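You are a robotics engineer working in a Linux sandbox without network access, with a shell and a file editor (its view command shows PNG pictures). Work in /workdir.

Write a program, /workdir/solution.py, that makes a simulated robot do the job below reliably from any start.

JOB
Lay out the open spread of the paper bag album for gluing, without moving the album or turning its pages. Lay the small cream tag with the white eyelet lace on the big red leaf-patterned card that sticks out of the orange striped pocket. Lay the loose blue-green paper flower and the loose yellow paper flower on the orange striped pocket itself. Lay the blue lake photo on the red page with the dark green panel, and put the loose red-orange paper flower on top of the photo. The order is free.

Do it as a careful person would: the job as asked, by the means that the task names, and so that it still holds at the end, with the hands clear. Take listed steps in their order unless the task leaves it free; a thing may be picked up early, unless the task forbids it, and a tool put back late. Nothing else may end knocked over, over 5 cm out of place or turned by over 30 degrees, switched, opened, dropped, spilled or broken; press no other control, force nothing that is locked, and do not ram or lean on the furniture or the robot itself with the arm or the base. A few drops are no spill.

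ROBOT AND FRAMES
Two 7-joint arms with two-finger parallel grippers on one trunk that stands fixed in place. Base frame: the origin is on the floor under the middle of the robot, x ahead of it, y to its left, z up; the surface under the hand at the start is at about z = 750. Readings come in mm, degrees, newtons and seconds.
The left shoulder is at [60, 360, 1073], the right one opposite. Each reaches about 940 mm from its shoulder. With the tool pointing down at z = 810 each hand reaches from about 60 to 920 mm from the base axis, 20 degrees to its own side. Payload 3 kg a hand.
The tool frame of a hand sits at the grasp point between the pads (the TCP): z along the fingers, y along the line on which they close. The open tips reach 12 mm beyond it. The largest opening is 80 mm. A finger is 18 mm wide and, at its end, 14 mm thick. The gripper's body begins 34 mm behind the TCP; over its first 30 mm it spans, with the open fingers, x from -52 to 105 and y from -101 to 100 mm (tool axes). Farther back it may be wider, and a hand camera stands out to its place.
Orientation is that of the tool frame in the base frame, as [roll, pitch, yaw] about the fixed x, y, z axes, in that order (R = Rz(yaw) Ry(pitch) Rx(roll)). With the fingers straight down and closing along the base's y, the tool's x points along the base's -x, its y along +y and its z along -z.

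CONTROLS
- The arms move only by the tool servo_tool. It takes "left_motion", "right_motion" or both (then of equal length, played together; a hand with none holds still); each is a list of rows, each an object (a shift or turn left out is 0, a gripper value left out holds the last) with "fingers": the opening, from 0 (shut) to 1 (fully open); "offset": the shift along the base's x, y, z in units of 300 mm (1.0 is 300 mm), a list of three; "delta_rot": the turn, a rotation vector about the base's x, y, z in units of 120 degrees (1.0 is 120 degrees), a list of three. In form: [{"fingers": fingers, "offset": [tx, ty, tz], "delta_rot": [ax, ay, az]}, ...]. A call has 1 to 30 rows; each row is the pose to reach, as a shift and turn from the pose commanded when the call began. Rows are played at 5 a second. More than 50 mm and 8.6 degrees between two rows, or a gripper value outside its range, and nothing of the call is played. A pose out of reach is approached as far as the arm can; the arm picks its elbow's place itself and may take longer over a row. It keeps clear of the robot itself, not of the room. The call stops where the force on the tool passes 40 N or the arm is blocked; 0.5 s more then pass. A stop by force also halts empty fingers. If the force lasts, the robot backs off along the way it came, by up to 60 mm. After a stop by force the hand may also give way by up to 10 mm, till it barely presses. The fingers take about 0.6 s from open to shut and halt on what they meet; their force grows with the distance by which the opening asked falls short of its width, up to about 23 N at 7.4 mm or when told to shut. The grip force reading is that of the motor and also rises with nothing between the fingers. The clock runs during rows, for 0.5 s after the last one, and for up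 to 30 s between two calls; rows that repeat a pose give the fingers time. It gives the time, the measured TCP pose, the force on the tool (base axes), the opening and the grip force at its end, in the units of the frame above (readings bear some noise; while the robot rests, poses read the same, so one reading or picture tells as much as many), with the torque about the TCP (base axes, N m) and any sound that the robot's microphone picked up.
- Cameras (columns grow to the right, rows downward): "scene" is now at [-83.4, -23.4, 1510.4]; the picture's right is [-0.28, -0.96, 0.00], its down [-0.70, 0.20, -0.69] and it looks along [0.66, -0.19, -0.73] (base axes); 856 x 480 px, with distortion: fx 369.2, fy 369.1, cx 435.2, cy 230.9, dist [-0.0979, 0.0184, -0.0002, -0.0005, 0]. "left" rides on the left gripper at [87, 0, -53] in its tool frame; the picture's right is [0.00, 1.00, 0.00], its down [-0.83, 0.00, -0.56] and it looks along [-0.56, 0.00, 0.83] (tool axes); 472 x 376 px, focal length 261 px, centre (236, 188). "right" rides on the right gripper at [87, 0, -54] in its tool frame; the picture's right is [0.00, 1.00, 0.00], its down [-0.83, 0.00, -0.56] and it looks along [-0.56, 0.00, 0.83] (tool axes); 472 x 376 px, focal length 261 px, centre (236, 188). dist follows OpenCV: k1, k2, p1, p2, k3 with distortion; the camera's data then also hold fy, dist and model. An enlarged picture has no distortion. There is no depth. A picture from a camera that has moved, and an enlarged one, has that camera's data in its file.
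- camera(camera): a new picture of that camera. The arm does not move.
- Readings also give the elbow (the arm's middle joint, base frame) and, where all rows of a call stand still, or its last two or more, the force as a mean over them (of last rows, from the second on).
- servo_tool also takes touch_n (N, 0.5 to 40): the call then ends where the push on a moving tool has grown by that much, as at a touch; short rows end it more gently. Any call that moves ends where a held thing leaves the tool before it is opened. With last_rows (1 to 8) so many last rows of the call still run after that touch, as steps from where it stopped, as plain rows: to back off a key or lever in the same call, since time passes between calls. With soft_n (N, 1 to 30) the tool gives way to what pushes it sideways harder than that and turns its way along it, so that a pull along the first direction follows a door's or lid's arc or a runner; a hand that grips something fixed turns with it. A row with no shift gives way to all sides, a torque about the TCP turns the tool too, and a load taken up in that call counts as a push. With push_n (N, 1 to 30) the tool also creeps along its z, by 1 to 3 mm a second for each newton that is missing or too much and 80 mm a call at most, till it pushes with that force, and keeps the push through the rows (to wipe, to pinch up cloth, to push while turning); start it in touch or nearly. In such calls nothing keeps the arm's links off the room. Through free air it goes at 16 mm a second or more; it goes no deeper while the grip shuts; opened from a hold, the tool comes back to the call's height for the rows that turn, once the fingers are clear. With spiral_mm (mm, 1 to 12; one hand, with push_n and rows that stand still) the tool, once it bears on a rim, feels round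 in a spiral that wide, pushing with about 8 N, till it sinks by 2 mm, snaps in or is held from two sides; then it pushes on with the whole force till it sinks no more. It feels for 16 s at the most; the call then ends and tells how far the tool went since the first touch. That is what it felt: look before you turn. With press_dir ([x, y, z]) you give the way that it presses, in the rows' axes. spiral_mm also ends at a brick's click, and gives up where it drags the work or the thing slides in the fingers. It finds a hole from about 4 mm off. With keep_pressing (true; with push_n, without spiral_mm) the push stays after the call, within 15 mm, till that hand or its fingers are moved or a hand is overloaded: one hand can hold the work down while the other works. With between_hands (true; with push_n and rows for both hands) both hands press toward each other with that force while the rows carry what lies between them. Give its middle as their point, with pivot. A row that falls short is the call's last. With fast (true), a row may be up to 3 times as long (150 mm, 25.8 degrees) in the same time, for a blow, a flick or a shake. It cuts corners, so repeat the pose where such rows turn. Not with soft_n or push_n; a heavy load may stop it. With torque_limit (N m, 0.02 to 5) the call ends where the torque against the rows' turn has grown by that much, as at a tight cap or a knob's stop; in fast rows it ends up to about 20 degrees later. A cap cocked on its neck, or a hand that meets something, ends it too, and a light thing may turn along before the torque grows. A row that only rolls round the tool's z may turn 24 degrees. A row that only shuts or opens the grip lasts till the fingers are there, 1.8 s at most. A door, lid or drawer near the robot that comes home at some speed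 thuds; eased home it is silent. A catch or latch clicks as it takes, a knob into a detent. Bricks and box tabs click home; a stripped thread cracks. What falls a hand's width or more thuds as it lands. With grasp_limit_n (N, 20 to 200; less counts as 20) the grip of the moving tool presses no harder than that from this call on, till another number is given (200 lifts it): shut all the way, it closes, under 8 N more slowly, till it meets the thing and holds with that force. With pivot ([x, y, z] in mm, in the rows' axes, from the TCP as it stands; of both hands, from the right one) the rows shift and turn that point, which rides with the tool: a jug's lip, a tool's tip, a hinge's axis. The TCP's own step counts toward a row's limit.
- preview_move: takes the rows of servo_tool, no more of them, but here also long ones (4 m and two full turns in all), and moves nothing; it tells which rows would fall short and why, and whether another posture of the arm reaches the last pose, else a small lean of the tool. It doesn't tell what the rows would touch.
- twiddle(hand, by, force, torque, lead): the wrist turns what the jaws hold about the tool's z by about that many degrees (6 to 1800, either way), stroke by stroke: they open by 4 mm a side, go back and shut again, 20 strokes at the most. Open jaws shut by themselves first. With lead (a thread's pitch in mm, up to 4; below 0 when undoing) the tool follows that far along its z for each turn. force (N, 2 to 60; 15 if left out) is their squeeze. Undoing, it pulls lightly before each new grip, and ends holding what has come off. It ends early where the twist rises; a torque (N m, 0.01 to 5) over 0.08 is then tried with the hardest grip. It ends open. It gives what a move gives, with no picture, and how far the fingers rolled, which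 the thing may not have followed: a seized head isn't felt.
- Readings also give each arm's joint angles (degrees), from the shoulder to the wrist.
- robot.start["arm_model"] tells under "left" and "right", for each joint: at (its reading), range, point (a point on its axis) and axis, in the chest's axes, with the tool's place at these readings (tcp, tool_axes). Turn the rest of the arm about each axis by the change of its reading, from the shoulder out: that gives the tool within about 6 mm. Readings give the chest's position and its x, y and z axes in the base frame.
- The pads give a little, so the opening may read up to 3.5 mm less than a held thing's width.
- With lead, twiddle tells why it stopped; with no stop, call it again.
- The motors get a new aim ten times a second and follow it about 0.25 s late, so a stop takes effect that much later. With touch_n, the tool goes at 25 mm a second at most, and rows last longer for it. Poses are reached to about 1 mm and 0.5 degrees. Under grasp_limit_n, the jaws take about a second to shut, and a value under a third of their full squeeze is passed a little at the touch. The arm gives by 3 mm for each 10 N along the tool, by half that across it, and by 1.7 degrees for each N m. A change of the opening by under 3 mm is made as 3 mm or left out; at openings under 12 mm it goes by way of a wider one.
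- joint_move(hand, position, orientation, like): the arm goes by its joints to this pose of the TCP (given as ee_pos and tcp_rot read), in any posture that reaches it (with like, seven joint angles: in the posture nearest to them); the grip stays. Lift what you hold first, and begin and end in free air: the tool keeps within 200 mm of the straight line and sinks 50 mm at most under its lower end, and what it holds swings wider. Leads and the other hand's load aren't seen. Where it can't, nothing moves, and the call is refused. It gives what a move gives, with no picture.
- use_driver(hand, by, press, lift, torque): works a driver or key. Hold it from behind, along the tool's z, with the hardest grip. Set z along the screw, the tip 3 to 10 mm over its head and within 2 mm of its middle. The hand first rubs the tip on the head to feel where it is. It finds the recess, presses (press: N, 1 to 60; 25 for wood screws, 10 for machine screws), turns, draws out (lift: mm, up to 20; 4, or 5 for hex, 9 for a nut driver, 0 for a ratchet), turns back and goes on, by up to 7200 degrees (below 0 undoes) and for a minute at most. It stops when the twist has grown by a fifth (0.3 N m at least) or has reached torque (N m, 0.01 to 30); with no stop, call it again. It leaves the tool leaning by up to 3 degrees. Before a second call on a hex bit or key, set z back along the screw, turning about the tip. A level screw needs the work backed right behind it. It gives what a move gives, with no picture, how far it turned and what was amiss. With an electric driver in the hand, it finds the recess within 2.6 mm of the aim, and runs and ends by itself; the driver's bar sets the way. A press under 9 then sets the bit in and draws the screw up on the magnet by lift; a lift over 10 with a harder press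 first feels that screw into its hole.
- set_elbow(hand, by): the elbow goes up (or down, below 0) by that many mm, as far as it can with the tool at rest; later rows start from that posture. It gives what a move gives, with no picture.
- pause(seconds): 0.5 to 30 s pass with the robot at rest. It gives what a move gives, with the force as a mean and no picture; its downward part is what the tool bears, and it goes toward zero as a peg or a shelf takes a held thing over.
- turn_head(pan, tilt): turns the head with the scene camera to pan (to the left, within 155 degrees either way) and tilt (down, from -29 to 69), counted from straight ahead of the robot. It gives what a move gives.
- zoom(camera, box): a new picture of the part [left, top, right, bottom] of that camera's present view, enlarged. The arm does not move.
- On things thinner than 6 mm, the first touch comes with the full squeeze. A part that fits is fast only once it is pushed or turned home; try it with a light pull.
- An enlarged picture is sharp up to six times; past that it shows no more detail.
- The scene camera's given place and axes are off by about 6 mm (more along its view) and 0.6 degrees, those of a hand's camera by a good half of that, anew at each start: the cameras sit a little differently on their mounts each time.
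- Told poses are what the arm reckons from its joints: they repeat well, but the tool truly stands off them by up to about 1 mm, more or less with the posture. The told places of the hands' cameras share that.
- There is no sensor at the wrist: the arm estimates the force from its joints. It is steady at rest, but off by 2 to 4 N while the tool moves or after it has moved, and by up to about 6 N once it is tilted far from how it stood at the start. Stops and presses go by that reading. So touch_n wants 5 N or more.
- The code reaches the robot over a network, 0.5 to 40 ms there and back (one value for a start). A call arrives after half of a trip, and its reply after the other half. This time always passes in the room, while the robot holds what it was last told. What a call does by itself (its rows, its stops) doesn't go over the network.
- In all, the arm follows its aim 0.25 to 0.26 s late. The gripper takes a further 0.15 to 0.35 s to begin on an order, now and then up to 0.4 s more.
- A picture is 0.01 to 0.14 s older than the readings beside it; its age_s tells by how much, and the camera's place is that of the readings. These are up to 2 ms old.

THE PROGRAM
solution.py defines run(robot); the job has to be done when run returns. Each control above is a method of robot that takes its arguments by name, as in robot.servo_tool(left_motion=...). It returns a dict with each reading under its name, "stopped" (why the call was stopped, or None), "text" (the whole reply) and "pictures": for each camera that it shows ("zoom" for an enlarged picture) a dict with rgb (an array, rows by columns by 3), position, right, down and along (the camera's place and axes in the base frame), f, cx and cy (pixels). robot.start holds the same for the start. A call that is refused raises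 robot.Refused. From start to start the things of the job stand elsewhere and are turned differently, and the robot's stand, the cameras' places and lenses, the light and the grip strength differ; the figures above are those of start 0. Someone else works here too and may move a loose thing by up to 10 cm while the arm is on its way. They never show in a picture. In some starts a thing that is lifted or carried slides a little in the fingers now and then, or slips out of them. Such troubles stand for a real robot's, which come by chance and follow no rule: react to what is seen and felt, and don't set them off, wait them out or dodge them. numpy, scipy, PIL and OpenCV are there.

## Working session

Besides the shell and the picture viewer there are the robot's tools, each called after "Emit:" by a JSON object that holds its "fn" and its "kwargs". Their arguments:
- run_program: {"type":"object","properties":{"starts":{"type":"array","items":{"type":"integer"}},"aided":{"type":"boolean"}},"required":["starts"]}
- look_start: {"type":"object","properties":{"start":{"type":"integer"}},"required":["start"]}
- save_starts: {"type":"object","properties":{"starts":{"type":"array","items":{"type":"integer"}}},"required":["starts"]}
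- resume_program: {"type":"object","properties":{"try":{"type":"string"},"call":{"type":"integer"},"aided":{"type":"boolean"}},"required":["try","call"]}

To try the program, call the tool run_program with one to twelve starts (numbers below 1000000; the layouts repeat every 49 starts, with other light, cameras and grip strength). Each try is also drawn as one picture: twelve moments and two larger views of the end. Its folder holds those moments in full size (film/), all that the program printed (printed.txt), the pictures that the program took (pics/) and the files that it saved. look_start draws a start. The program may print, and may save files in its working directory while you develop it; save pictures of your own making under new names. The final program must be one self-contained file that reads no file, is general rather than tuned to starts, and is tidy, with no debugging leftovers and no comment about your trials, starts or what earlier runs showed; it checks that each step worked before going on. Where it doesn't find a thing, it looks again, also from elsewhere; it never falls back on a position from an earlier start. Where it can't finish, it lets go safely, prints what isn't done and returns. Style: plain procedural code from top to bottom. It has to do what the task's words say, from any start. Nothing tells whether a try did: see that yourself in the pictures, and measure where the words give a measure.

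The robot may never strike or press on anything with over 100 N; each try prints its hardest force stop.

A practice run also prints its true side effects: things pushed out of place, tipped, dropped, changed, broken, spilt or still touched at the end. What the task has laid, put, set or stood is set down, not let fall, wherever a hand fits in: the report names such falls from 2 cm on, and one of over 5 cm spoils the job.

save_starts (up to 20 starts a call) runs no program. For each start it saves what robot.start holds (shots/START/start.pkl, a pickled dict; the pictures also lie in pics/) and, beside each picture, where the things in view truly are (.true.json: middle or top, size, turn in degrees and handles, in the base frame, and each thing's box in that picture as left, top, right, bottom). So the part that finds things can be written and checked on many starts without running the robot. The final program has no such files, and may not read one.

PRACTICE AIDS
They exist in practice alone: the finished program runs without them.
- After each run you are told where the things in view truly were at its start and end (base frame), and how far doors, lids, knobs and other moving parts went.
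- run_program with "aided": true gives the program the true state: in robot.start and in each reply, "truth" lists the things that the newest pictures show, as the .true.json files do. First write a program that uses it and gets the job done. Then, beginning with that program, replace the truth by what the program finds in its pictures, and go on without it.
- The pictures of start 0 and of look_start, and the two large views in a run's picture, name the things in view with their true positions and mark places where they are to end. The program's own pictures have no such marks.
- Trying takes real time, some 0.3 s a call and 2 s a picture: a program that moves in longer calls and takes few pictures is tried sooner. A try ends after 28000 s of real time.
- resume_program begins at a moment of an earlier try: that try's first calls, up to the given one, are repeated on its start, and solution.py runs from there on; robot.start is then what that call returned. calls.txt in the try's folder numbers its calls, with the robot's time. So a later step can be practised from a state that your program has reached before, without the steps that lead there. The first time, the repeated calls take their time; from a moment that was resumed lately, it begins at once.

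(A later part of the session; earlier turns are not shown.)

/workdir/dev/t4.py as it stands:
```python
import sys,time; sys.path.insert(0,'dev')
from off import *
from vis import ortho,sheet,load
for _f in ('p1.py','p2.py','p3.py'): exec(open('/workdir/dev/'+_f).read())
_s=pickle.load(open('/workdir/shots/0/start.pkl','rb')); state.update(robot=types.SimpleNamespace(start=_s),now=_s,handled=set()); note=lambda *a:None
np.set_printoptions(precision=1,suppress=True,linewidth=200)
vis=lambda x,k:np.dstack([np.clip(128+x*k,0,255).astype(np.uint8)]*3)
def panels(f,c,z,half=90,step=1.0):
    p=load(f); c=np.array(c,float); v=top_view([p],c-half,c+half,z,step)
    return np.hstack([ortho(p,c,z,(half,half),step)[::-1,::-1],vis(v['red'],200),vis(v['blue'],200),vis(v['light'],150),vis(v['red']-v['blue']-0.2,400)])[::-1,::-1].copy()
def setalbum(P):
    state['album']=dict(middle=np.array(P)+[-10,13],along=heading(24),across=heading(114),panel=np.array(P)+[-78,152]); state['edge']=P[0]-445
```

```bash
cd /workdir && cat dev/p2.py
```

```text
# ---------------------------------------------------------------- seeing

def project(picture, points):
    """Pixel columns and rows of points; those behind the camera fall outside the picture."""
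    offset = points - np.array(picture["position"])
    depth = np.maximum(offset @ picture["along"], 1e-3)
    x, y = offset @ picture["right"] / depth, offset @ picture["down"] / depth
    k1, k2 = picture.get("dist", (0, 0))[:2]
    square = np.minimum(x * x + y * y, 3)
    scale = 1 + k1 * square + k2 * square ** 2
    return picture["f"] * x * scale + picture["cx"], picture.get("fy", picture["f"]) * y * scale + picture["cy"]


def top_view(pictures, low, high, height, step=1.0):
    """The pictures laid on a level plane, with redness, blueness and lightness as logarithms against the table's."""
    grid = np.stack(np.meshgrid(np.arange(low[0], high[0], step), np.arange(low[1], high[1], step), indexing="ij"), -1)
    tint, seen = np.zeros(grid.shape[:2] + (3,), np.float32), np.zeros(grid.shape[:2], bool)
    for picture in pictures:
        columns, rows = project(picture, np.dstack([grid, np.full(seen.shape, height)]))
        size = picture["rgb"].shape
        inside = (columns > 2) & (columns < size[1] - 2) & (rows > 2) & (rows < size[0] - 2)
        smooth = cv2.GaussianBlur(picture["rgb"].astype(np.float32), (0, 0), 0.8)
        maps = [np.clip(pixels - 0.5, -10, 2000).astype(np.float32) for pixels in (columns, rows)]
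        red, green, blue = np.log(cv2.remap(smooth, *maps, cv2.INTER_LINEAR) + 4).transpose(2, 0, 1)
        colours = np.dstack([red - green, blue - green, green])
        if (inside & seen).any():
            colours -= np.median((colours - tint)[inside & seen], axis=0)
        tint[inside] = colours[inside]
        seen |= inside
    tint -= table_colour(tint, seen & (grid[..., 0] > state.get("edge", 0)), step)
    tint[~seen] = 0
    return {"grid": grid, "step": step, "height": height, "seen": seen, "eye": np.array(pictures[0]["position"]),
            "red": tint[..., 0], "blue": tint[..., 1], "light": tint[..., 2],
            "open": seen & (grid[..., 0] > state.get("edge", 0) - 55)}


def table_colour(tint, valid, step):
    """The bare table's colour at each place: the commonest colour, followed through the changes of the light."""
    stride = int(round(4 / step))
    coarse, valid = tint[::stride, ::stride], valid[::stride, ::stride]
    if valid.sum() < 20:
        raise Trouble("the camera does not see the table")
    colours = coarse[valid & (coarse[..., 2] >= np.percentile(coarse[valid][:, 2], 30))]
    counts, reds, blues = np.histogram2d(colours[:, 0], colours[:, 1], bins=60, range=[[-0.6, 0.9], [-1.2, 0.3]])
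    row, column = np.unravel_index(np.argmax(cv2.GaussianBlur(counts, (0, 0), 1.5)), counts.shape)
    distance = np.hypot(colours[:, 0] - reds[row] - 0.012, colours[:, 1] - blues[column] - 0.012)
    table = np.median(colours[distance < distance.min() + 0.08], axis=0) + np.zeros_like(coarse)
    for tolerance, spread in ((0.09, 90), (0.09, 90), (0.08, 70), (0.08, 50), (0.07, 40)):
        offset = coarse - table
        plain = valid & (np.hypot(offset[..., 0], offset[..., 1]) < tolerance) & (np.abs(offset[..., 2]) < 0.8)
        weight = plain.astype(np.float32)[..., None]
        sums = cv2.GaussianBlur(np.dstack([offset * weight, weight]), (0, 0), spread / (stride * step))
        table += sums[..., :3] / (sums[..., 3:] + 0.01)
    return cv2.resize(table, tint.shape[1::-1], interpolation=cv2.INTER_LINEAR)


def disc(view, radius):
    size = 2 * int(round(radius / view["step"])) + 1
    return cv2.getStructuringElement(cv2.MORPH_ELLIPSE, (size, size))


def rectangles(view, mask, join, trim):
    """Middle, bearing of the long side, size and filled share of each patch, after closing gaps and trimming strays."""
    mask = cv2.morphologyEx(mask.astype(np.uint8), cv2.MORPH_OPEN, disc(view, 1.5))
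    mask = cv2.morphologyEx(mask, cv2.MORPH_CLOSE, disc(view, join))
    mask = cv2.morphologyEx(mask, cv2.MORPH_OPEN, disc(view, trim))
    count, labels, stats, _ = cv2.connectedComponentsWithStats(mask)
    found = []
    for label in range(1, count):
        area = stats[label, cv2.CC_STAT_AREA] * view["step"] ** 2
        if area > 600:
            middle, sides, angle = cv2.minAreaRect(view["grid"][labels == label].astype(np.float32))
            found.append({"at": np.array(middle), "yaw": wrap(angle + 90 * (sides[1] > sides[0]), 0, 180),
                          "size": np.array([max(sides), min(sides)]), "filled": area / (sides[0] * sides[1] + 1)})
    return found


def best_fit(found, size, slack):
    fitting = [one for one in found if np.all(np.abs(one["size"] - size) < slack) and one["filled"] > 0.6]
    return min(fitting, key=lambda one: np.abs(one["size"] - size).sum(), default=None)


def find_flower(view, name):
    """The place that looks most like a round patch of the flower's colour and size."""
    red, blue = view["red"], view["blue"]
    if name == BLUE:
        mask = (red < -0.18) & (np.abs(blue - 0.04) < 0.17)
    elif name == YELLOW:
        mask = (red > 0.0) & (red < 0.29) & (blue < -0.9)
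    else:
        mask = (red > 0.45) & (blue < -0.4) & (blue > -1.35)
    span = np.arange(-25, 25.1, view["step"])
    radius = np.hypot(*np.meshgrid(span - span.mean(), span - span.mean()))
    inner, ring = (radius < 17) & (radius > 4), (radius > 19.5) & (radius < 25)
    score = cv2.filter2D((mask & view["open"]).astype(np.float32), -1, inner / inner.sum() - ring / ring.sum())
    score[view["grid"][..., 0] < state["edge"] - 10] = 0
    peak = np.unravel_index(np.argmax(score), score.shape)
    if score[peak] < 0.6:
        return None
    near = (np.linalg.norm(view["grid"] - view["grid"][peak], axis=2) < 8) & (score > score[peak] - 0.08)
    return {"at": view["grid"][near].mean(axis=0), "score": score[peak]}


def find_photo(view):
    """The rectangle around the blue of the lake and the sky."""
    doubtful = (view["grid"][..., 0] < state["edge"] + 8) | (view["light"] < -0.75)
    limit = np.where(doubtful, np.clip(0.25 * view["light"] - 0.14, -0.22, -0.04), -0.04)
    blue = (view["blue"] - view["red"] > 0.2) & (view["red"] < limit)
    return best_fit(rectangles(view, blue & view["open"], 9, 3), (96, 70), 13)


def find_tag(view):
    """The cream patch of the tag's size with the most lace at one end; its yaw points from the lace to the tag.

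    Pleats tell it from other tags at first; handling may flatten them, so they are not asked for once it is known.
    """
    step, album = view["step"], album_outline(view)
    cream = cv2.GaussianBlur(view["red"] - view["blue"] + 0.15 * view["light"], (0, 0), 1.2 / step)
    pale = view["open"] & (view["light"] > np.where(album, -0.35, -0.7))
    creamier = cv2.morphologyEx(cream, cv2.MORPH_TOPHAT, disc(view, 28)) > 0.125
    face = np.where(album, cream > -0.1, creamier) & (cream < 0.5) & pale
    ripple = np.abs(view["light"] - cv2.GaussianBlur(view["light"], (0, 0), 2.5 / step))
    rippled = (cv2.GaussianBlur(ripple, (0, 0), 2.5 / step) > 0.025) & (cream < 0.12)
    lace = np.where(album, cream < 0.44, rippled) & view["open"]
    pleats = cv2.morphologyEx(lace.astype(np.uint8), cv2.MORPH_CLOSE, disc(view, 2))
    pleats = np.where(album, lace, cv2.morphologyEx(pleats, cv2.MORPH_OPEN, disc(view, 7)) > 0)
    weight = (pleats + np.where(album, 1, 0.15) * lace) * step ** 2
    found = []
    for patch in rectangles(view, face, 4, 15):
        length, width = patch["size"]
        if not (53 < length < 84 and 35 < width < 48 and patch["filled"] > 0.7 and patch["at"][0] > state["edge"]):
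            continue
        for yaw in (patch["yaw"], patch["yaw"] + 180):
            middle = patch["at"] + heading(yaw) * (length / 2 - 38)
            back, side = (middle - view["grid"]) @ heading(yaw), (view["grid"] - middle) @ heading(yaw + 90)
            end = (back > 43) & (back < 68) & (np.abs(side) < 30)
            aside = (weight * side)[end].sum() / (weight[end].sum() + 1)
            found.append({"at": middle, "yaw": yaw, "score": weight[end].sum(), "size": patch["size"],
                          "lace": middle - PINCH * heading(yaw) + aside * heading(yaw + 90)})
    least = 0 if TAG in state["handled"] else 400
    return max((one for one in found if one["score"] >= least), key=lambda one: one["score"], default=None)


def find(view, name):
    if name == TAG:
        return find_tag(view)
    return find_photo(view) if name == PHOTO else find_flower(view, name)


def find_album(pictures, low, high):
    """The album's frame, from the orange pocket and the green panel beside it."""
    view = top_view(pictures, low, high, POCKET_TOP, 1.5)
    pocket = best_fit(rectangles(view, (np.abs(view["red"] - 0.38) < 0.13) & (view["blue"] < -1.05), 1.5, 6), (156, 76), 18)
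    view = top_view(pictures, low, high, PAGE_TOP, 1.5)
    green = (view["red"] < 0.35) & (view["blue"] < -0.25) & (view["light"] < -0.7)
    panel = best_fit(rectangles(view, green, 3, 12), (110, 100), 18)
    if pocket is None or panel is None or abs(apart(pocket["at"], panel["at"]) - 154) > 20:
        return None
    across = heading(wrap(pocket["yaw"] + 90, bearing(panel["at"] - pocket["at"]), 180))
    return {"middle": pocket["at"], "across": across, "along": heading(bearing(across) - 90), "panel": panel["at"]}


def find_edge(view):
    """The x of the table's near edge: the first lasting change to darker or redder on the way toward the robot."""
    rows = np.flatnonzero(view["seen"].mean(axis=1) > 0.2)
    gap, edges = int(round(3 / view["step"])), []
    for sign in (view["light"], -2 * view["red"]):
        profile = np.array([np.median(sign[row, view["seen"][row]]) for row in rows])
        for index in range(len(profile) - 1 - 3 * gap, 3 * gap, -1):
            if np.median(profile[index:index + 3 * gap]) - profile[index - 2 * gap:index].max() > 0.18:
                around = profile[index - 2 * gap:index + 2 * gap]
                edges.append(view["grid"][rows[index - 2 * gap + np.argmax(np.diff(around))], 0, 0] + view["step"] / 2)
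                break
    return max(edges, default=None)


def along_ray(view, xy, height):
    """Where the camera's ray through a point of the view meets another height."""
    eye = view["eye"]
    return eye[:2] + (xy - eye[:2]) * (eye[2] - height) / (eye[2] - view["height"])


def album_outline(view):
    """The part of a view that the album covers."""
    parts = ((STRIPED_SIDE, POCKET_TOP), (RED_SIDE, PAGE_TOP), (COVERS, TABLE))
    return np.any([inset(along_ray(view, view["grid"], height), area) > -2 for area, height in parts], axis=0)


def settled(view, thing):
    """A find with the height of the surface that it lies on, and its place corrected for that height."""
    for area, height in ((((-80, 80), (-38, 70)), POCKET_TOP), (STRIPED_SIDE, CARD_TOP), (RED_SIDE, PAGE_TOP), (None, TABLE)):
        place = along_ray(view, thing["at"], height + 2)
        if area is None or inset(place, area) > 0:
            lace = {"lace": thing["lace"] + place - thing["at"]} if "lace" in thing else {}
            return {**thing, **lace, "at": place, "on": height}


def scene_pictures():
    """Enlarged pictures of the table's left, right and far parts, with both hands out of the way."""
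    robot = state["robot"]
    park("left")
    park("right")
    pictures = []
    for xs, ys in (((250, 760), (-40, 680)), ((250, 760), (-680, 40)), ((570, 1080), (-400, 400))):
        columns, rows = project(state["scene"], np.array([[x, y, TABLE] for x in xs for y in ys]))
        box = [int(columns.min()), int(rows.min()), int(columns.max()), int(rows.max())]
        pictures.append(dict(robot.zoom(camera="scene", box=box)["pictures"]["zoom"]))
    return pictures


def table_view(pictures):
    """A top view of the whole table, shifted to agree with what the hand's camera saw."""
    shifted = [{**picture, "position": np.array(picture["position"]) + state["scene shift"]} for picture in pictures]
    return top_view(shifted, (state["edge"] - 60, -680), (1080, 680), TABLE + 2, 1.5)


def hand_picture(hand):
    picture = state["robot"].camera(camera=hand)["pictures"][hand]
    error = axes_of(hand_pose(hand)) @ state["camera error"][hand]
    return {**picture, "position": np.array(picture["position"]) - error}


def lookout(hand, xy, z, yaw):
    """A pose above a point from which the hand's camera sees it."""
    facing = azimuth(hand, xy)
    for spin in (yaw, facing):
        for lean, back in ((0, 0), (-12, 0), (-22, 0), (0, 50), (10, 80)):
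            aim = pose(xy - back * heading(facing), z, spin, lean, facing)
            if reaches(hand, aim):
                return aim
    raise Trouble("the %s hand cannot look at %s" % (hand, np.round(xy)))


def learn_the_place():
    """Measure the album and the table's edge, and keep a view of the bare album."""
    robot = state["robot"]
    park("left")
    park("right")
    for tilt in (48, 42, 54):
        state["now"] = robot.turn_head(pan=0, tilt=tilt)
        state["scene"] = robot.camera(camera="scene")["pictures"]["scene"]
        pictures = scene_pictures()
        rough = find_album(pictures, (450, -550), (1080, 550))
        for hand in ("right", "left"):
            middle = rough["middle"] + 40 * rough["across"] if rough else np.array([800.0, SIDE[hand] * 60.0])
            fly(hand, lookout(hand, middle - [180, 0], 1020, 0))
            album = find_album([hand_picture(hand)], middle - 300, middle + 300)
            if album:
                break
            park(hand)
        if album:
            shift = (album["middle"] + album["panel"] - rough["middle"] - rough["panel"]) / 2 if rough else np.zeros(2)
            edge = find_edge(top_view(pictures, (200, -250), (album["middle"][0] - 200, 250), TABLE, 1.5))
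            if edge is not None:
                state["album seen from"] = (hand, axes_of(hand_pose(hand)))
                park(hand)
                state.update({"album": album, "edge": edge + shift[0], "scene shift": np.r_[shift, 0]})
                view = table_view(pictures)
                view["open"] &= ~album_outline(view)
                state.update({"first pictures": pictures, "first finds": things_in(view, ORDER)})
                note("place", {k: state[k] for k in ("album", "edge", "scene shift")})
                return
    raise Trouble("the album or the table's edge was not found")


def things_in(view, names):
    finds = {name: find(view, name) for name in names}
    return {name: settled(view, thing) for name, thing in finds.items() if thing}


def scene_view():
    """A top view of the table, open to search only where the loose things first lay or something has changed since."""
    view, first = table_view(scene_pictures()), table_view(state["first pictures"])
    colour = np.hypot(view["red"] - first["red"], 0.6 * (view["blue"] - first["blue"]))
    change = np.maximum(colour, 0.35 * np.abs(view["light"] - first["light"]))
    on_table = cv2.dilate((cv2.blur(change, (7, 7)) > 0.06).astype(np.uint8), disc(view, 45)) > 0
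    for name in ORDER:
        thing = state["first finds"].get(name)
        on_table |= np.linalg.norm(view["grid"] - thing["at"], axis=2) < 90 if thing else True
    view["open"] = np.where(album_outline(view), cv2.blur(change, (3, 3)) > 0.09, on_table) & view["open"]
    return view


def survey():
    """Find the loose things, on the table or on the album; look with the hands for those that are missing."""
    things = things_in(scene_view(), ORDER)
    for hand, ahead, y in (("right", 60, -330), ("right", 230, -110), ("left", 230, 130), ("left", 60, 350)):
        missing = [name for name in ORDER if name not in things]
        if missing:
            spot = np.array([state["edge"] + ahead, y])
            park(other_hand(hand))
            fly(hand, lookout(hand, spot, 1000, 0))
            view = top_view([hand_picture(hand)], spot - [90, 300], spot + [350, 300], TABLE + 2, 1.5)
            view["open"] &= ~album_outline(view)
            things.update(things_in(view, missing))
    note("survey", things)
    return things


def look_closely(hand, name, thing):
    """Find a thing again in the hand's camera, near where it was last seen; gives None if it is not there."""
    height = thing["on"] + (1.0 if name in (TAG, PHOTO) else 3.5)
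    view = top_view([hand_picture(hand)], thing["at"] - 190, thing["at"] + 190, height)
    if thing["on"] == TABLE:
        view["open"] &= ~album_outline(view)
    else:
        view["open"] &= np.linalg.norm(view["grid"] - thing["at"], axis=2) < (100 if name in (TAG, PHOTO) else 32)
    found = find(view, name)
    note("look", {name: found})
    # The card's pale leaves can pass for lace at the tag's other end.
    if found and name == TAG and thing["on"] != TABLE and abs(wrap(found["yaw"] - thing["yaw"])) > 90:
        return None
    return found and {**thing, **found}


def true_up(hand, things):
    """Learn how the hand's camera really sits, from how far a flower seems to move as the hand turns half round over it."""
    flowers = [name for name in (BLUE, RED, YELLOW) if name in things and things[name]["on"] == TABLE]
    for name in sorted(flowers, key=lambda name: abs(apart(things[name]["at"], shoulder(hand)) - 560)) * 2:
        aims = [pose(things[name]["at"], TABLE + 130, azimuth(hand, things[name]["at"]) + SIDE[hand] * spin) for spin in (60, -120)]
        seen = []
        for aim in aims if reaches(hand, *aims) else []:
            fly(hand, aim)
            seen.append(look_closely(hand, name, things[name]))
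        if len(seen) == 2 and all(seen) and apart(seen[0]["at"], seen[1]["at"]) < 18:
            state["camera error"][hand] = axes_of(aims[1]).T @ np.r_[seen[1]["at"] - seen[0]["at"], 0] / 2
            note("camera error", state["camera error"][hand])
            break
    park(hand)


def true_up_album():
    """Correct the album's place, and with it the scene camera's, by the error of the camera that measured it."""
    hand, axes = state["album seen from"]
    error = (axes @ state["camera error"][hand])[:2]
    state["album"]["middle"] -= error
    state["album"]["panel"] -= error
    state["scene shift"][:2] -= error
    note("album", state["album"])


def measure_edge():
    """Look at the table's front from outside it, where the photo is to be taken."""
    for ahead, aside in ((25, 0), (5, 60), (40, -60)):
        edge = state["edge"]
        fly("left", lookout("left", np.array([edge + ahead, SCOOP_Y + aside]), TABLE + 130, 0))
        seen = find_edge(top_view([hand_picture("left")], (edge - 50, SCOOP_Y - 130), (edge + 45, SCOOP_Y + 130), TABLE))
        note("edge", seen)
        if seen is not None:
            state["edge"] = seen
            return seen
    raise Trouble("the table's edge was not seen from close by")
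```

```bash
cd /workdir && cat dev/p3.py; cat dev/dbg.py
```

```text
# ---------------------------------------------------------------- planning

def in_place(name, things):
    thing = things.get(name)
    if thing is None or thing["on"] == TABLE:
        return False
    if name == TAG:
        return inset(thing["at"], CARD) > 15
    if name == PHOTO:
        return inset(thing["at"], PAGE) > 22
    if name == RED:
        if not in_place(PHOTO, things):
            return False
        offset, yaw = thing["at"] - things[PHOTO]["at"], things[PHOTO]["yaw"]
        return abs(offset @ heading(yaw)) < 37 and abs(offset @ heading(yaw + 90)) < 24
    other = things.get(YELLOW if name == BLUE else BLUE)
    return inset(thing["at"], POCKET) > 13 and not (name == YELLOW and other and apart(other["at"], thing["at"]) < 37)


def goals_for(name, things):
    """Places on the album for the tag or a flower, as (point, height), the best first."""
    if name == TAG:
        return [(from_album(along, -90), CARD_TOP) for along in (4, -6, -16)]
    if name == RED:
        return [(things[PHOTO]["at"], PAGE_TOP + 0.5)]
    other = things.get(YELLOW if name == BLUE else BLUE)
    if other is None or inset(other["at"], POCKET) < -10:
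        return [(from_album(along, -3), POCKET_TOP) for along in (26, 16, 6, -4)]
    taken = to_album(other["at"])[0]
    spots = [along for along in (taken - 52, taken + 52, taken - 46, taken + 46) if abs(along) < 59]
    return [(from_album(along, -3), POCKET_TOP) for along in spots]


def to_path(xy, photo):
    """How far a point is from the way that the photo will slide."""
    turning_place = np.array([state["edge"] + 75, SCOOP_Y])
    way = np.vstack([np.linspace(photo["at"], turning_place, 40), np.linspace(turning_place, turning_place - [65, 0], 5)])
    return np.linalg.norm(way - xy, axis=1).min()


def free_spots(name, things):
    """Clear places on the table that both hands reach, off the photo's way, as (point, height)."""
    spots = [np.array([state["edge"] + x, y]) for y in (-110, -40, 30, 100, -180, 170, -250)
             for x in (130, 190, 240 if name == TAG else 80)]
    others = [(thing["at"], 115 if other in (TAG, PHOTO) else 70) for other, thing in things.items() if other != name]
    sliding = PHOTO in things and things[PHOTO]["on"] == TABLE
    return [(spot, TABLE) for spot in spots
            if all(apart(spot, place) > room + 25 * (name == TAG) for place, room in others)
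            and inset(spot, COVERS) < -70 and not (sliding and name == RED and to_path(spot, things[PHOTO]) < 115)]


def finger_room(name, things, aim):
    """The least distance from the open fingers and the dipping camera to anything else that stands up."""
    fingers = [aim[:2] + side * heading(aim[3] + 90) for side in (-34, 34)]
    rooms = [25.0]
    for other, thing in things.items():
        if other not in (name, PHOTO):
            rooms += [apart(finger, thing.get("lace", thing["at"])) - (42 if other == TAG else 30) for finger in fingers]
    if things[name]["on"] == TABLE:
        rooms += [-inset(finger, COVERS) - 12 for finger in fingers]
        if aim[4:] @ heading(aim[3]) > 3:
            rooms.append(-inset(aim[:2] - 105 * heading(aim[3]), COVERS) - 45)
    return min(rooms)


def flower_grasp(hand, name, things):
    """The most upright pose over a flower that is in reach and leaves the fingers room."""
    thing = things[name]
    options = []
    for spin in range(-90, 91, 15):
        yaw = azimuth(hand, thing["at"]) + spin
        for lean in (0, -6, 6, -12, 12, -20):
            xy = thing["at"] - TIP * np.sin(np.radians(lean)) * heading(yaw)
            aim = pose(xy, thing["on"] + tip_depth(lean) + 0.5, yaw, lean)
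            options.append((min(finger_room(name, things, aim), 10) - abs(spin) / 30 - abs(lean) / 2, aim))
    options.sort(key=lambda option: -option[0])
    return next((aim for _, aim in options[:50] if reaches(hand, aim, moved(aim, z=50))), None)


def flower_release(hand, goals):
    """The pose that lays a flower on the best goal within reach, and what it costs."""
    spine = bearing(state["album"]["along"])
    for limit in (20, 25, 30):
        for rank, (xy, height) in enumerate(goals):
            yaw = azimuth(hand, xy) if height == TABLE else np.clip(wrap(azimuth(hand, xy), spine), spine - 25, spine + 25)
            for lean in range(0, 11 if height == TABLE else limit + 1, 5):
                aim = pose(xy - lean / 6 * heading(yaw), height + tip_depth(lean) + 2 + lean / 10, yaw, lean)
                if reaches(hand, moved(aim, *(6 * heading(yaw)), 30)):
                    return aim, lean + 6 * rank
    return None, np.inf


def tag_grasp(hand, tag, roll):
    for lean in (0, -8, 8, -15, 15):
        aim = pose(tag["lace"], tag["on"] + tip_depth(lean) + 1, tag["yaw"] + roll, lean)
        if reaches(hand, aim, moved(aim, z=50)):
            return aim
    return None


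def tag_release(hand, goals, roll):
    """The poses that set the hanging tag's tip down and draw it back till it lies flat, and what they cost."""
    spine = bearing(state["album"]["along"])
    for limit in (20, 25, 30):
        for rank, (xy, height) in enumerate(goals):
            yaw = azimuth(hand, xy) if height == TABLE else np.clip(wrap(azimuth(hand, xy), spine), spine - 15, spine + 15)
            for lean in range(0, 11 if height == TABLE else limit + 1, 5):
                way = [pose(xy + ahead * heading(yaw), height + tip_depth(lean) + up, yaw + roll, lean, yaw)
                       for ahead, up in ((8, 98), (4, 80), (-22, 60), (-42, 34), (-53, 12), (-55, 5))]
                if reaches(hand, moved(way[0], *(6 * heading(yaw))), way[-1]):
                    return way, lean + 6 * rank
    return None, np.inf


def plan(hand, name, things, goals):
    """How one hand would take the tag or a flower and lay it on one of the goals, or None."""
    if name != TAG:
        release, cost = flower_release(hand, goals)
        grasp = None if release is None else flower_grasp(hand, name, things)
        if grasp is None:
            return None
        return {"hand": hand, "grasp": grasp, "release": [release], "cost": cost + 2 * np.linalg.norm(grasp[4:])}
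    options = []
    for roll in (0, 180):
        grasp = tag_grasp(hand, things[TAG], roll)
        release, cost = (None, np.inf) if grasp is None else tag_release(hand, goals, roll)
        if release is not None:
            cost += 3 * np.linalg.norm(grasp[4:]) + roll / 9
            options.append({"hand": hand, "grasp": grasp, "release": release, "cost": cost})
    return min(options, key=lambda option: option["cost"], default=None)


def best_plan(name, things, goals):
    options = [option for option in (plan(hand, name, things, goals) for hand in SIDE) if option]
    return min(options, default=None,
               key=lambda option: option["cost"] + apart(option["grasp"], shoulder(option["hand"])) / 100)


# ---------------------------------------------------------------- the tag and the flowers

def hover_over(name, things, goals, chosen):
    """Look at a thing from above, come down, and see that it still lies between the open fingers."""
    hand = chosen["hand"]
    park(other_hand(hand))
    for again in range(4):
        before = things[name]
        fly(hand, lookout(hand, before.get("lace", before["at"]), before["on"] + 130, chosen["grasp"][3]))
        thing = things[name] = look_closely(hand, name, before) or (before if before["on"] != TABLE else None)
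        chosen = thing and plan(hand, name, things, goals)
        if not chosen:
            raise Trouble("it is no longer where the %s hand can take it" % hand)
        if apart(before["at"], thing["at"]) > 30:
            continue
        move(hand, moved(chosen["grasp"], z=75), moved(chosen["grasp"], z=28), width=46 if name == TAG else 52)
        if again and apart(before["at"], thing["at"]) < 5:
            return chosen
        check = look_closely(hand, name, thing)
        if check and apart(check["at"], thing["at"]) < 9 and abs(wrap(check.get("yaw", 0) - thing.get("yaw", 0))) < 10:
            return chosen
    raise Trouble("it does not stay in one place")


def pick_up(name, chosen):
    """Touch the surface beside a flower or the tag's lace with the fingertips and shut them there."""
    hand, grasp = chosen["hand"], chosen["grasp"]
    state["handled"].add(name)
    move(hand, moved(grasp, z=7), step=10)
    touch = feel_down(hand, grasp)
    move(hand, np.r_[grasp[:2], touch[2] + 0.3, grasp[3:]])
    set_fingers(hand, 0, grasp_limit_n=200 if name == TAG else 20)
    state["holding"] = (hand, name)
    if not holds(hand, name):
        raise Trouble("the fingers did not catch it")


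def holds(hand, name):
    low, high = (0.4, 12) if name == TAG else (26, 40)
    return low < opening(hand) < high


def carry(hand, name, to, height):
    """Lift the load to a height and take it over to a pose."""
    now = hand_pose(hand)
    outward = heading(azimuth(hand, now)) * np.clip(345 - apart(now, shoulder(hand)), 0, 30)
    move(hand, moved(now, z=20), moved(now, *outward, max(height - now[2], 25)), step=12)
    move(hand, np.r_[to[:2], max(height, to[2]), to[3:]], step=20, swing=6)
    if name != TAG and not holds(hand, name):
        state["fell"].add(name)
        raise Trouble("it slipped out of the fingers")


def lay(name, things, goals, chosen):
    """Take the tag or a flower to one of the goals and set it down there."""
    chosen = hover_over(name, things, goals, chosen)
    hand, release = chosen["hand"], chosen["release"]
    pick_up(name, chosen)
    if name == TAG:
        carry(hand, name, release[0], POCKET_TOP + 110)
        move(hand, *release, step=8)
    else:
        carry(hand, name, release[0], max(chosen["grasp"][2], release[0][2]) + 25)
        move(hand, moved(release[0], z=6), step=10)
        servo(hand, track(hand, release, 1.0, 2.0), touch_n=5)
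    set_fingers(hand, 40 if name == TAG else 46)
    del state["holding"]
    state["fell"].discard(name)
    move(hand, moved(hand_pose(hand), z=30), step=10)


def place(name, things, aside=False):
    """Lay a thing on its goal; where no one hand can, or it is only to go aside, lay it on a free spot instead."""
    for goals in [free_spots(name, things)] if aside else [goals_for(name, things), free_spots(name, things)]:
        chosen = best_plan(name, things, goals)
        if chosen:
            note("plan", chosen)
            return lay(name, things, goals, chosen)
    raise Trouble("neither hand can move the %s" % name)


# ---------------------------------------------------------------- the photo

def drag(start, end, width):
    """Press both fingertips on the photo and slide it from one pose of the hand to another."""
    now = hand_pose("left")
    move("left", np.r_[start[:2], min(now[2], start[2] + 60), start[3:]], moved(start, z=6), width=width)
    feel_down("left", start)
    servo("left", [hand_pose("left")] * 2, push_n=12)
    aims = track("left", [np.r_[end[:2], hand_pose("left")[2], end[3:]]], 5.0, 2.5)
    for first in range(0, len(aims), 27):
        now = hand_pose("left")
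        stopped = servo("left", [now] * 3 + [np.r_[aim[:2], now[2], aim[3:]] for aim in aims[first:first + 27]], push_n=12)
        if stopped:
            raise Trouble(stopped)
    servo("left", track("left", [moved(hand_pose("left"), z=30)], 10.0, 2.5))


def slide_to_edge(photo):
    """Slide the photo till one short side juts out over the table's edge; gives its place there."""
    park("right")
    edge = measure_edge()
    fly("left", lookout("left", photo["at"], TABLE + 130, wrap(photo["yaw"] - 90, -90, 180)))
    for _ in range(9):
        photo = look_closely("left", PHOTO, photo)
        if photo is None:
            raise Trouble("it is no longer where it was")
        (x, y), askew, z = photo["at"], wrap(photo["yaw"], 0, 180), TABLE + TIP + 0.5
        lined_up = abs(askew) < 12 and abs(y - SCOOP_Y) < 45 and x < edge + 110
        if lined_up and abs(askew) < 6 and x < edge + SCOOP_INSET + 5:
            return photo
        if lined_up or x < edge + 40:
            grip = photo["at"] + 12 * heading(askew)
            target = edge + SCOOP_INSET if lined_up else edge + 75
            drag(pose(grip, z, askew), pose((target + 12, y), z, 0 if lined_up else askew), 40)
        else:
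            yaws = [yaw for yaw in sorted((askew - 90, askew + 90, askew - 270), key=lambda yaw: abs(yaw + 90))
                    if abs(unwound("left", pose(photo["at"], z, yaw))[3] - yaw) < 1 and reaches("left", pose(photo["at"], z, yaw))]
            if not yaws:
                raise Trouble("the photo is out of the left hand's reach")
            drag(pose(photo["at"], z, yaws[0]), pose((edge + 75, SCOOP_Y), z, -90), 64)
        now = hand_pose("left")
        move("left", lookout("left", now[:2], TABLE + 130, now[3]))
        photo = {**photo, "at": now[:2]}
    raise Trouble("the photo would not slide to the table's edge")


def edgewise(tip, toward, pitch, back):
    """The pose with one finger above the other that points along toward and down by pitch at tip, back mm away."""
    aim = pose(tip, tip[2], toward - 90, 90 - pitch, toward)
    return moved(aim, *(-back * axes_of(aim)[:, 2]))


def under_rim(foot, toward, slope, pitch, width, lap):
    """The pose whose lower finger bears the photo's raised side, lap mm from its tip, with the other side at foot."""
    rim = foot + 102 * np.r_[-heading(toward) * np.cos(np.radians(slope)), np.sin(np.radians(slope))]
    aim = edgewise(rim, toward, pitch, TIP - lap)
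    return moved(aim, *(axes_of(aim)[:, 1] * width / 2))


def hinge(foot, toward, first, last):
    """Go smoothly from one slope, pitch, width and lap of under_rim to another."""
    change = np.abs(np.subtract(last, first))
    steps = np.linspace(first, last, int(np.ceil(max(change[0] / 2.5, change[2] / 4))) + 1)
    aims = [under_rim(foot, toward, *step) for step in steps]
    make_sure("left", aims[-1], servo("left", aims, steps[:, 2]))


def scoop(photo):
    """Slip the lower finger under the photo's jutting side, tip the photo up on it and shut the fingers on its faces."""
    toward = wrap(photo["yaw"], 0, 180)
    foot = np.r_[photo["at"] + 51 * heading(toward), TABLE + 0.5]
    ready, under = under_rim(foot, toward, 0, 38, 64, -8), under_rim(foot, toward, 0, 38, 64, LAP)
    fly("left", pose(ready[:2] + [30, 0], TABLE + 150, -90))
    move("left", moved(ready, z=70), width=80, step=20)
    move("left", ready, under, step=5, touch_n=8)
    hinge(foot, toward, (-3, 38, 80, LAP), (38, 38, 80, LAP))
    hinge(foot, toward, (38, 38, 80, LAP), (38, 38, 12, LAP))
    set_fingers("left", 0, grasp_limit_n=200)
    state["holding"] = ("left", PHOTO)
    move("left", moved(hand_pose("left"), 15, 0, 20), step=8)
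    if opening("left") > 3 or look_closely("left", PHOTO, photo):
        raise Trouble("the fingers did not catch it")


def lay_photo():
    """Stand the photo's free side on the red page, lower the held side on the lower finger and draw that away."""
    across = np.r_[state["album"]["across"], 0]
    foot, toward = np.r_[state["album"]["panel"], PAGE_TOP] - 51 * across, bearing(-across)
    standing = edgewise(foot, toward, 48, 94)
    move("left", edgewise(np.array([state["edge"] + 170, 50, TABLE + 25]), 0, 68, 94), step=20, swing=6)
    # With the elbow out to the side, the wrist stays bent all the way to the page.
    state["now"] = state["robot"].set_elbow(hand="left", by=-120)
    trace("left")
    move("left", moved(standing, *(-125 * state["album"]["along"]), 12), moved(standing, z=12), step=20, swing=6)
    touch = feel_down("left", standing, slack=8)
    length = np.clip((touch[2] + 2 - PAGE_TOP) / np.sin(np.radians(48)), 84, 104)
    foot[:2] = touch[:2] + length * axes_of(standing)[:2, 2]
    lap = 102 + TIP - length
    move("left", under_rim(foot, toward, 48, 48, 0, lap))
    del state["holding"]
    hinge(foot, toward, (48, 48, 12, lap), (48, 48, 80, lap))
    hinge(foot, toward, (48, 48, 80, lap), (11, 54, 80, 14))
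    low = hand_pose("left")
    move("left", moved(low, *(25 * across)), step=3)
    move("left", moved(low, *(55 * across + 80 * UP)))
    move("left", pose(hand_pose("left")[:2], 900, toward - 70))


def place_photo(things):
    photo = things[PHOTO]
    if photo["on"] != TABLE:
        raise Trouble("it lies askew on the album, where it cannot be taken up")
    for name in (TAG, BLUE, YELLOW, RED):
        if name in things and things[name]["on"] == TABLE and to_path(things[name]["at"], photo) < 95:
            return place(name, things, aside=True)
    scoop(slide_to_edge(photo))
    lay_photo()


# ---------------------------------------------------------------- the job

def let_go():
    """Set down whatever a hand still holds, open it and lift both hands clear."""
    hand, name = state.pop("holding", (None, None))
    if hand:
        state["now"] = state["robot"].pause(seconds=1)
        if name in (TAG, PHOTO) or holds(hand, name):
            now = hand_pose(hand)
            servo(hand, track(hand, [np.r_[now[:2], TABLE + TIP, now[3:]]], 2.0, 2.0), touch_n=5)
        set_fingers(hand, 50)
    for hand in SIDE:
        rise(hand, 900)


def run(robot):
    state.clear()
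    state.update({"robot": robot, "now": robot.start, "handled": set(), "fell": set(),
                  "camera error": dict.fromkeys(SIDE, np.zeros(3))})
    undone, tries, failures = list(ORDER), dict.fromkeys(ORDER, 0), dict.fromkeys(ORDER, 0)
    try:
        learn_the_place()
        for hand in SIDE:
            true_up(hand, state["first finds"])
        true_up_album()
        while True:
            things = survey()
            undone = [name for name in ORDER if not in_place(name, things) or name in state["fell"] - {PHOTO}]
            due = [name for name in undone if name in things and tries[name] < 10 and (name != RED or PHOTO not in undone)]
            if not due:
                break
            name = min(due, key=lambda name: failures[name] // 2)
            tries[name] += 1
            try:
                if name == PHOTO:
                    place_photo(things)
                else:
                    place(name, things)
            except (Trouble, robot.Refused) as trouble:
                print("%s: %s" % (name, trouble))
                failures[name] += 1
                let_go()
        park("left")
        park("right")
    except (Trouble, robot.Refused) as trouble:
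        print("Stopped: %s" % trouble)
        let_go()
    print("Not done: " + ", ".join(undone) if undone else "All five things lie in their places.")


def trace(h):
    r=state['now']
    with open('trace.txt','a') as f:
        print(h[0],'t',r['clock'],r[h+'_ee_pos'],np.round(hand_pose(h)[3:]),'F',r[h+'_ft_force'],'w',r[h+'_gripper_width'],r[h+'_gripper_force'],'J',[int(j) for j in r[h+'_joint angles']],(r['stopped'] or '')[:150],[ (k,v) for k,v in r.items() if 'sound' in k or 'hear' in k or 'short' in k] or '',file=f)
        if 'truth' in r:
            print('      ',[(x['name'][-6:],[int(c) for c in x['centre']],x.get('yaw'),x.get('tilt')) for x in r['truth'] if x['name'] in('paper flower','lace tag','old lake photo') and np.linalg.norm(np.array(x['centre'])-r[h+'_ee_pos'])<130],file=f)
def note(what,x):
    def fmt(v):
        if isinstance(v,dict): return '{'+' '.join(f'{k}:{fmt(u)}' for k,u in v.items())+'}'
        if isinstance(v,list): return fmt(v[0])
        if isinstance(v,(np.ndarray,float,np.floating)): return str(np.round(np.array(v,float),1 if np.ndim(v) else 2))
        return str(v)
    with open('trace.txt','a') as f: print('##',what,fmt(x),file=f)
```

```bash
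cd /workdir && cat dev/t8.py; python3 dev/t8.py "(810,-83)" "(590,-426)" runs/028_start98/pics/030_right.png runs/028_start98/pics/038_right.png runs/028_start98/pics/180_right.png; grep -n "##" runs/028_start98/trace.txt | cut -c1-400 | head -70
```

```text
exec(open('/workdir/dev/t4.py').read())
import glob
def tagpanels(f,c,z=751,half=80):
    p=load(f); c=np.array(c,float); v=top_view([p],c-half,c+half,z); print(f,find_tag(v))
    cream=cv2.GaussianBlur(v["red"] - v["blue"] + 0.15 * v["light"], (0, 0), 1.2)
    ripple = cv2.GaussianBlur(np.abs(v["light"] - cv2.GaussianBlur(v["light"], (0, 0), 2.5)),(0,0),2.5)
    face=(cream>0.11)&(cream<0.44)&(v['light']>-0.7)
    return np.hstack([ortho(p,c,z,(half,half),1)[::-1,::-1],vis(cream-0.11,500),vis(v['light'],150),vis(ripple-0.025,3000),vis(face*1.0,100)])[::-1,::-1].copy()
if __name__=='__main__':
    setalbum(eval(sys.argv[1])); c=eval(sys.argv[2])
    sheet([tagpanels(f,c) for f in sys.argv[3:]],1,'tmp/s.png',1000)
runs/028_start98/pics/030_right.png None
runs/028_start98/pics/038_right.png None
runs/028_start98/pics/180_right.png None
9:## place {album:{middle:[797.4 -73.2] across:[-0.4  0.9] along:[0.9 0.4] panel:[729.5  65.8]} edge:362.75 scene shift:[0. 0. 0.]}
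12:## look {blue-green flower:{at:[492.1  12. ] score:0.99}}
15:## look {blue-green flower:{at:[487.7  13.9] score:0.99}}
16:## camera error [-1.7 -1.7  0. ]
21:## look {blue-green flower:{at:[486.5  12.3] score:0.99}}
24:## look {blue-green flower:{at:[490.6  13.5] score:0.99}}
25:## camera error [ 1.8 -1.2  0. ]
28:## album {middle:[799.1 -71.9] across:[-0.4  0.9] along:[0.9 0.4] panel:[731.3  67. ]}
29:## survey {tag:{at:[ 603.8 -415.3] yaw:0.0 score:986.85 size:[60.  40.5] lace:[ 549.8 -417.3] on:750.0} blue-green flower:{at:[489.2  28.2] score:0.99 on:750.0} yellow flower:{at:[ 424.7 -139.2] score:0.9 on:750.0} photo:{at:[596.7 142.6] yaw:75.96 size:[100.8  75.3] filled:0.87 on:750.0} red-orange flower:{at:[ 508.1 -165.3] score:0.98 on:750.0}}
30:## plan {hand:right grasp:[ 549.8 -417.3  763.     0.     0.     0. ] release:[ 846.3 -150.9  895.7   14.9    4.8    1.3] cost:5.0}
33:## look {tag:None}
38:## survey {tag:{at:[ 603.8 -415.2] yaw:0.0 score:989.78 size:[60.  40.5] lace:[ 549.8 -417.2] on:750.0} blue-green flower:{at:[489.4  28.5] score:0.99 on:750.0} yellow flower:{at:[ 424.7 -139.2] score:0.9 on:750.0} photo:{at:[596.9 142.5] yaw:75.96 size:[100.8  75.7] filled:0.87 on:750.0} red-orange flower:{at:[ 508.1 -165.3] score:0.98 on:750.0}}
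39:## plan {hand:right grasp:[ 549.8 -417.2  763.     0.     0.     0. ] release:[ 846.3 -150.9  895.7   14.9    4.8    1.3] cost:5.0}
42:## look {tag:None}
47:## survey {tag:{at:[ 605.2 -415.2] yaw:0.0 score:986.85 size:[61.5 40.5] lace:[ 551.2 -417.6] on:750.0} blue-green flower:{at:[489.2  28.2] score:0.99 on:750.0} yellow flower:{at:[ 424.7 -139.2] score:0.9 on:750.0} photo:{at:[596.8 142.4] yaw:75.96 size:[101.1  75.7] filled:0.87 on:750.0} red-orange flower:{at:[ 508.1 -165.3] score:0.98 on:750.0}}
48:## plan {hand:right grasp:[489.2  28.2 762.5  42.1   0.    0. ] release:[822.6 -65.  804.4  21.1   9.3   3.6] cost:10.0}
51:## look {blue-green flower:{at:[488.8  12.8] score:1.0}}
54:## look {blue-green flower:{at:[487.9  11.8] score:0.99}}
79:## survey {tag:{at:[ 603.8 -415.2] yaw:0.0 score:979.09 size:[60.  40.5] lace:[ 549.8 -417.3] on:750.0} blue-green flower:{at:[833.  -48.7] score:0.99 on:788.0} yellow flower:{at:[ 424.7 -139.2] score:0.9 on:750.0} photo:{at:[596.8 142.4] yaw:75.96 size:[101.1  75.7] filled:0.87 on:750.0} red-orange flower:{at:[ 508.1 -165.3] score:0.98 on:750.0}}
80:## plan {hand:right grasp:[ 424.7 -139.2  762.5   31.2    0.     0. ] release:[789.6 -79.4 802.   21.    0.    0. ] cost:0.0}
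83:## look {yellow flower:{at:[ 425.9 -152.8] score:0.88}}
86:## look {yellow flower:{at:[ 424.2 -153.3] score:0.87}}
103:## survey {tag:{at:[ 603.8 -415.2] yaw:0.0 score:984.6 size:[60.  40.5] lace:[ 549.8 -417.2] on:750.0} blue-green flower:{at:[833.  -48.7] score:0.99 on:788.0} yellow flower:{at:[656.9 -92.5] score:0.95 on:750.0} photo:{at:[596.9 142.5] yaw:75.96 size:[100.8  75.7] filled:0.87 on:750.0} red-orange flower:{at:[ 508.1 -165.3] score:0.98 on:750.0}}
104:## plan {hand:right grasp:[656.9 -92.5 762.5  24.1   0.    0. ] release:[789.6 -79.4 802.   21.    0.    0. ] cost:0.0}
107:## look {yellow flower:{at:[ 652.1 -107.4] score:0.93}}
110:## look {yellow flower:{at:[ 652.5 -107.1] score:0.91}}
135:## survey {tag:{at:[ 605.2 -415.3] yaw:0.0 score:984.94 size:[61.5 40.5] lace:[ 551.2 -417.6] on:750.0} blue-green flower:{at:[833.3 -48.7] score:0.99 on:788.0} yellow flower:{at:[797.8 -64.5] score:0.88 on:788.0} photo:{at:[596.9 142.5] yaw:75.96 size:[100.8  75.7] filled:0.87 on:750.0} red-orange flower:{at:[ 508.1 -165.3] score:0.98 on:750.0}}
138:## edge 368.25
141:## look {photo:{at:[597.3 124.7] yaw:75.96 size:[98.5 73. ] filled:0.87}}
156:## look {photo:{at:[444.3  21.7] yaw:2.86 size:[98.3 72.4] filled:0.87}}
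169:## look {photo:{at:[384.1  22.7] yaw:0.91 size:[99.1 72.9] filled:0.87}}
184:## look {photo:None}
207:## survey {tag:{at:[ 604.8 -415.3] yaw:0.0 score:991.69 size:[61.5 40.5] lace:[ 550.8 -417.4] on:750.0} blue-green flower:{at:[832.5 -47.3] score:0.99 on:788.0} yellow flower:{at:[797.6 -63.1] score:0.87 on:788.0} photo:{at:[738.9  72.9] yaw:-66.37 size:[104.7  79.6] filled:0.86 on:768.5} red-orange flower:{at:[ 507.8 -165.5] score:0.98 on:750.0}}
208:## plan {hand:left grasp:[ 507.8 -165.5  762.5  -49.6    0.    -0. ] release:[738.9  72.9 783.   -1.6   0.   -0. ] cost:0.0}
211:## look {red-orange flower:{at:[ 507.8 -178.5] score:0.97}}
214:## look {red-orange flower:{at:[ 508.  -178.8] score:0.97}}
239:## survey {tag:{at:[ 604.8 -415.2] yaw:0.0 score:974.59 size:[61.5 40.5] lace:[ 550.8 -417.8] on:750.0} blue-green flower:{at:[832.5 -47.3] score:0.99 on:788.0} yellow flower:{at:[797.7 -63.1] score:0.87 on:788.0} photo:{at:[739.   72.6] yaw:-66.25 size:[104.6  79.6] filled:0.68 on:768.5} red-orange flower:{at:[745.8  91. ] score:0.96 on:768.5}}
240:## plan {hand:right grasp:[ 550.8 -417.8  763.     0.     0.     0. ] release:[ 846.3 -150.9  895.7   14.9    4.8    1.3] cost:5.0}
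243:## look {tag:None}
248:## survey {tag:{at:[ 604.8 -414.5] yaw:0.0 score:989.78 size:[61.5 39. ] lace:[ 550.8 -417.3] on:750.0} blue-green flower:{at:[832.8 -47.2] score:0.99 on:788.0} yellow flower:{at:[797.9 -63. ] score:0.87 on:788.0} photo:{at:[739.1  72.6] yaw:-66.04 size:[104.9  79.5] filled:0.68 on:768.5} red-orange flower:{at:[745.7  90.8] score:0.97 on:768.5}}
249:## plan {hand:right grasp:[ 550.8 -417.3  763.     0.     0.     0. ] release:[ 846.3 -150.9  895.7   14.9    4.8    1.3] cost:5.0}
252:## look {tag:None}
257:## survey {tag:{at:[ 604.8 -415.2] yaw:0.0 score:992.02 size:[61.5 40.5] lace:[ 550.8 -417.5] on:750.0} blue-green flower:{at:[832.8 -47.2] score:0.99 on:788.0} yellow flower:{at:[798.1 -63.1] score:0.87 on:788.0} photo:{at:[739.2  72.6] yaw:-66.04 size:[104.9  79.3] filled:0.68 on:768.5} red-orange flower:{at:[745.8  91. ] score:0.97 on:768.5}}
258:## plan {hand:right grasp:[ 550.8 -417.5  763.     0.     0.     0. ] release:[ 846.3 -150.9  895.7   14.9    4.8    1.3] cost:5.0}
261:## look {tag:None}
276:## survey {blue-green flower:{at:[832.8 -47.2] score:0.99 on:788.0} yellow flower:{at:[797.9 -63. ] score:0.87 on:788.0} photo:{at:[739.   72.7] yaw:-66.37 size:[104.6  79.7] filled:0.68 on:768.5} red-orange flower:{at:[745.9  90.8] score:0.96 on:768.5}}
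```

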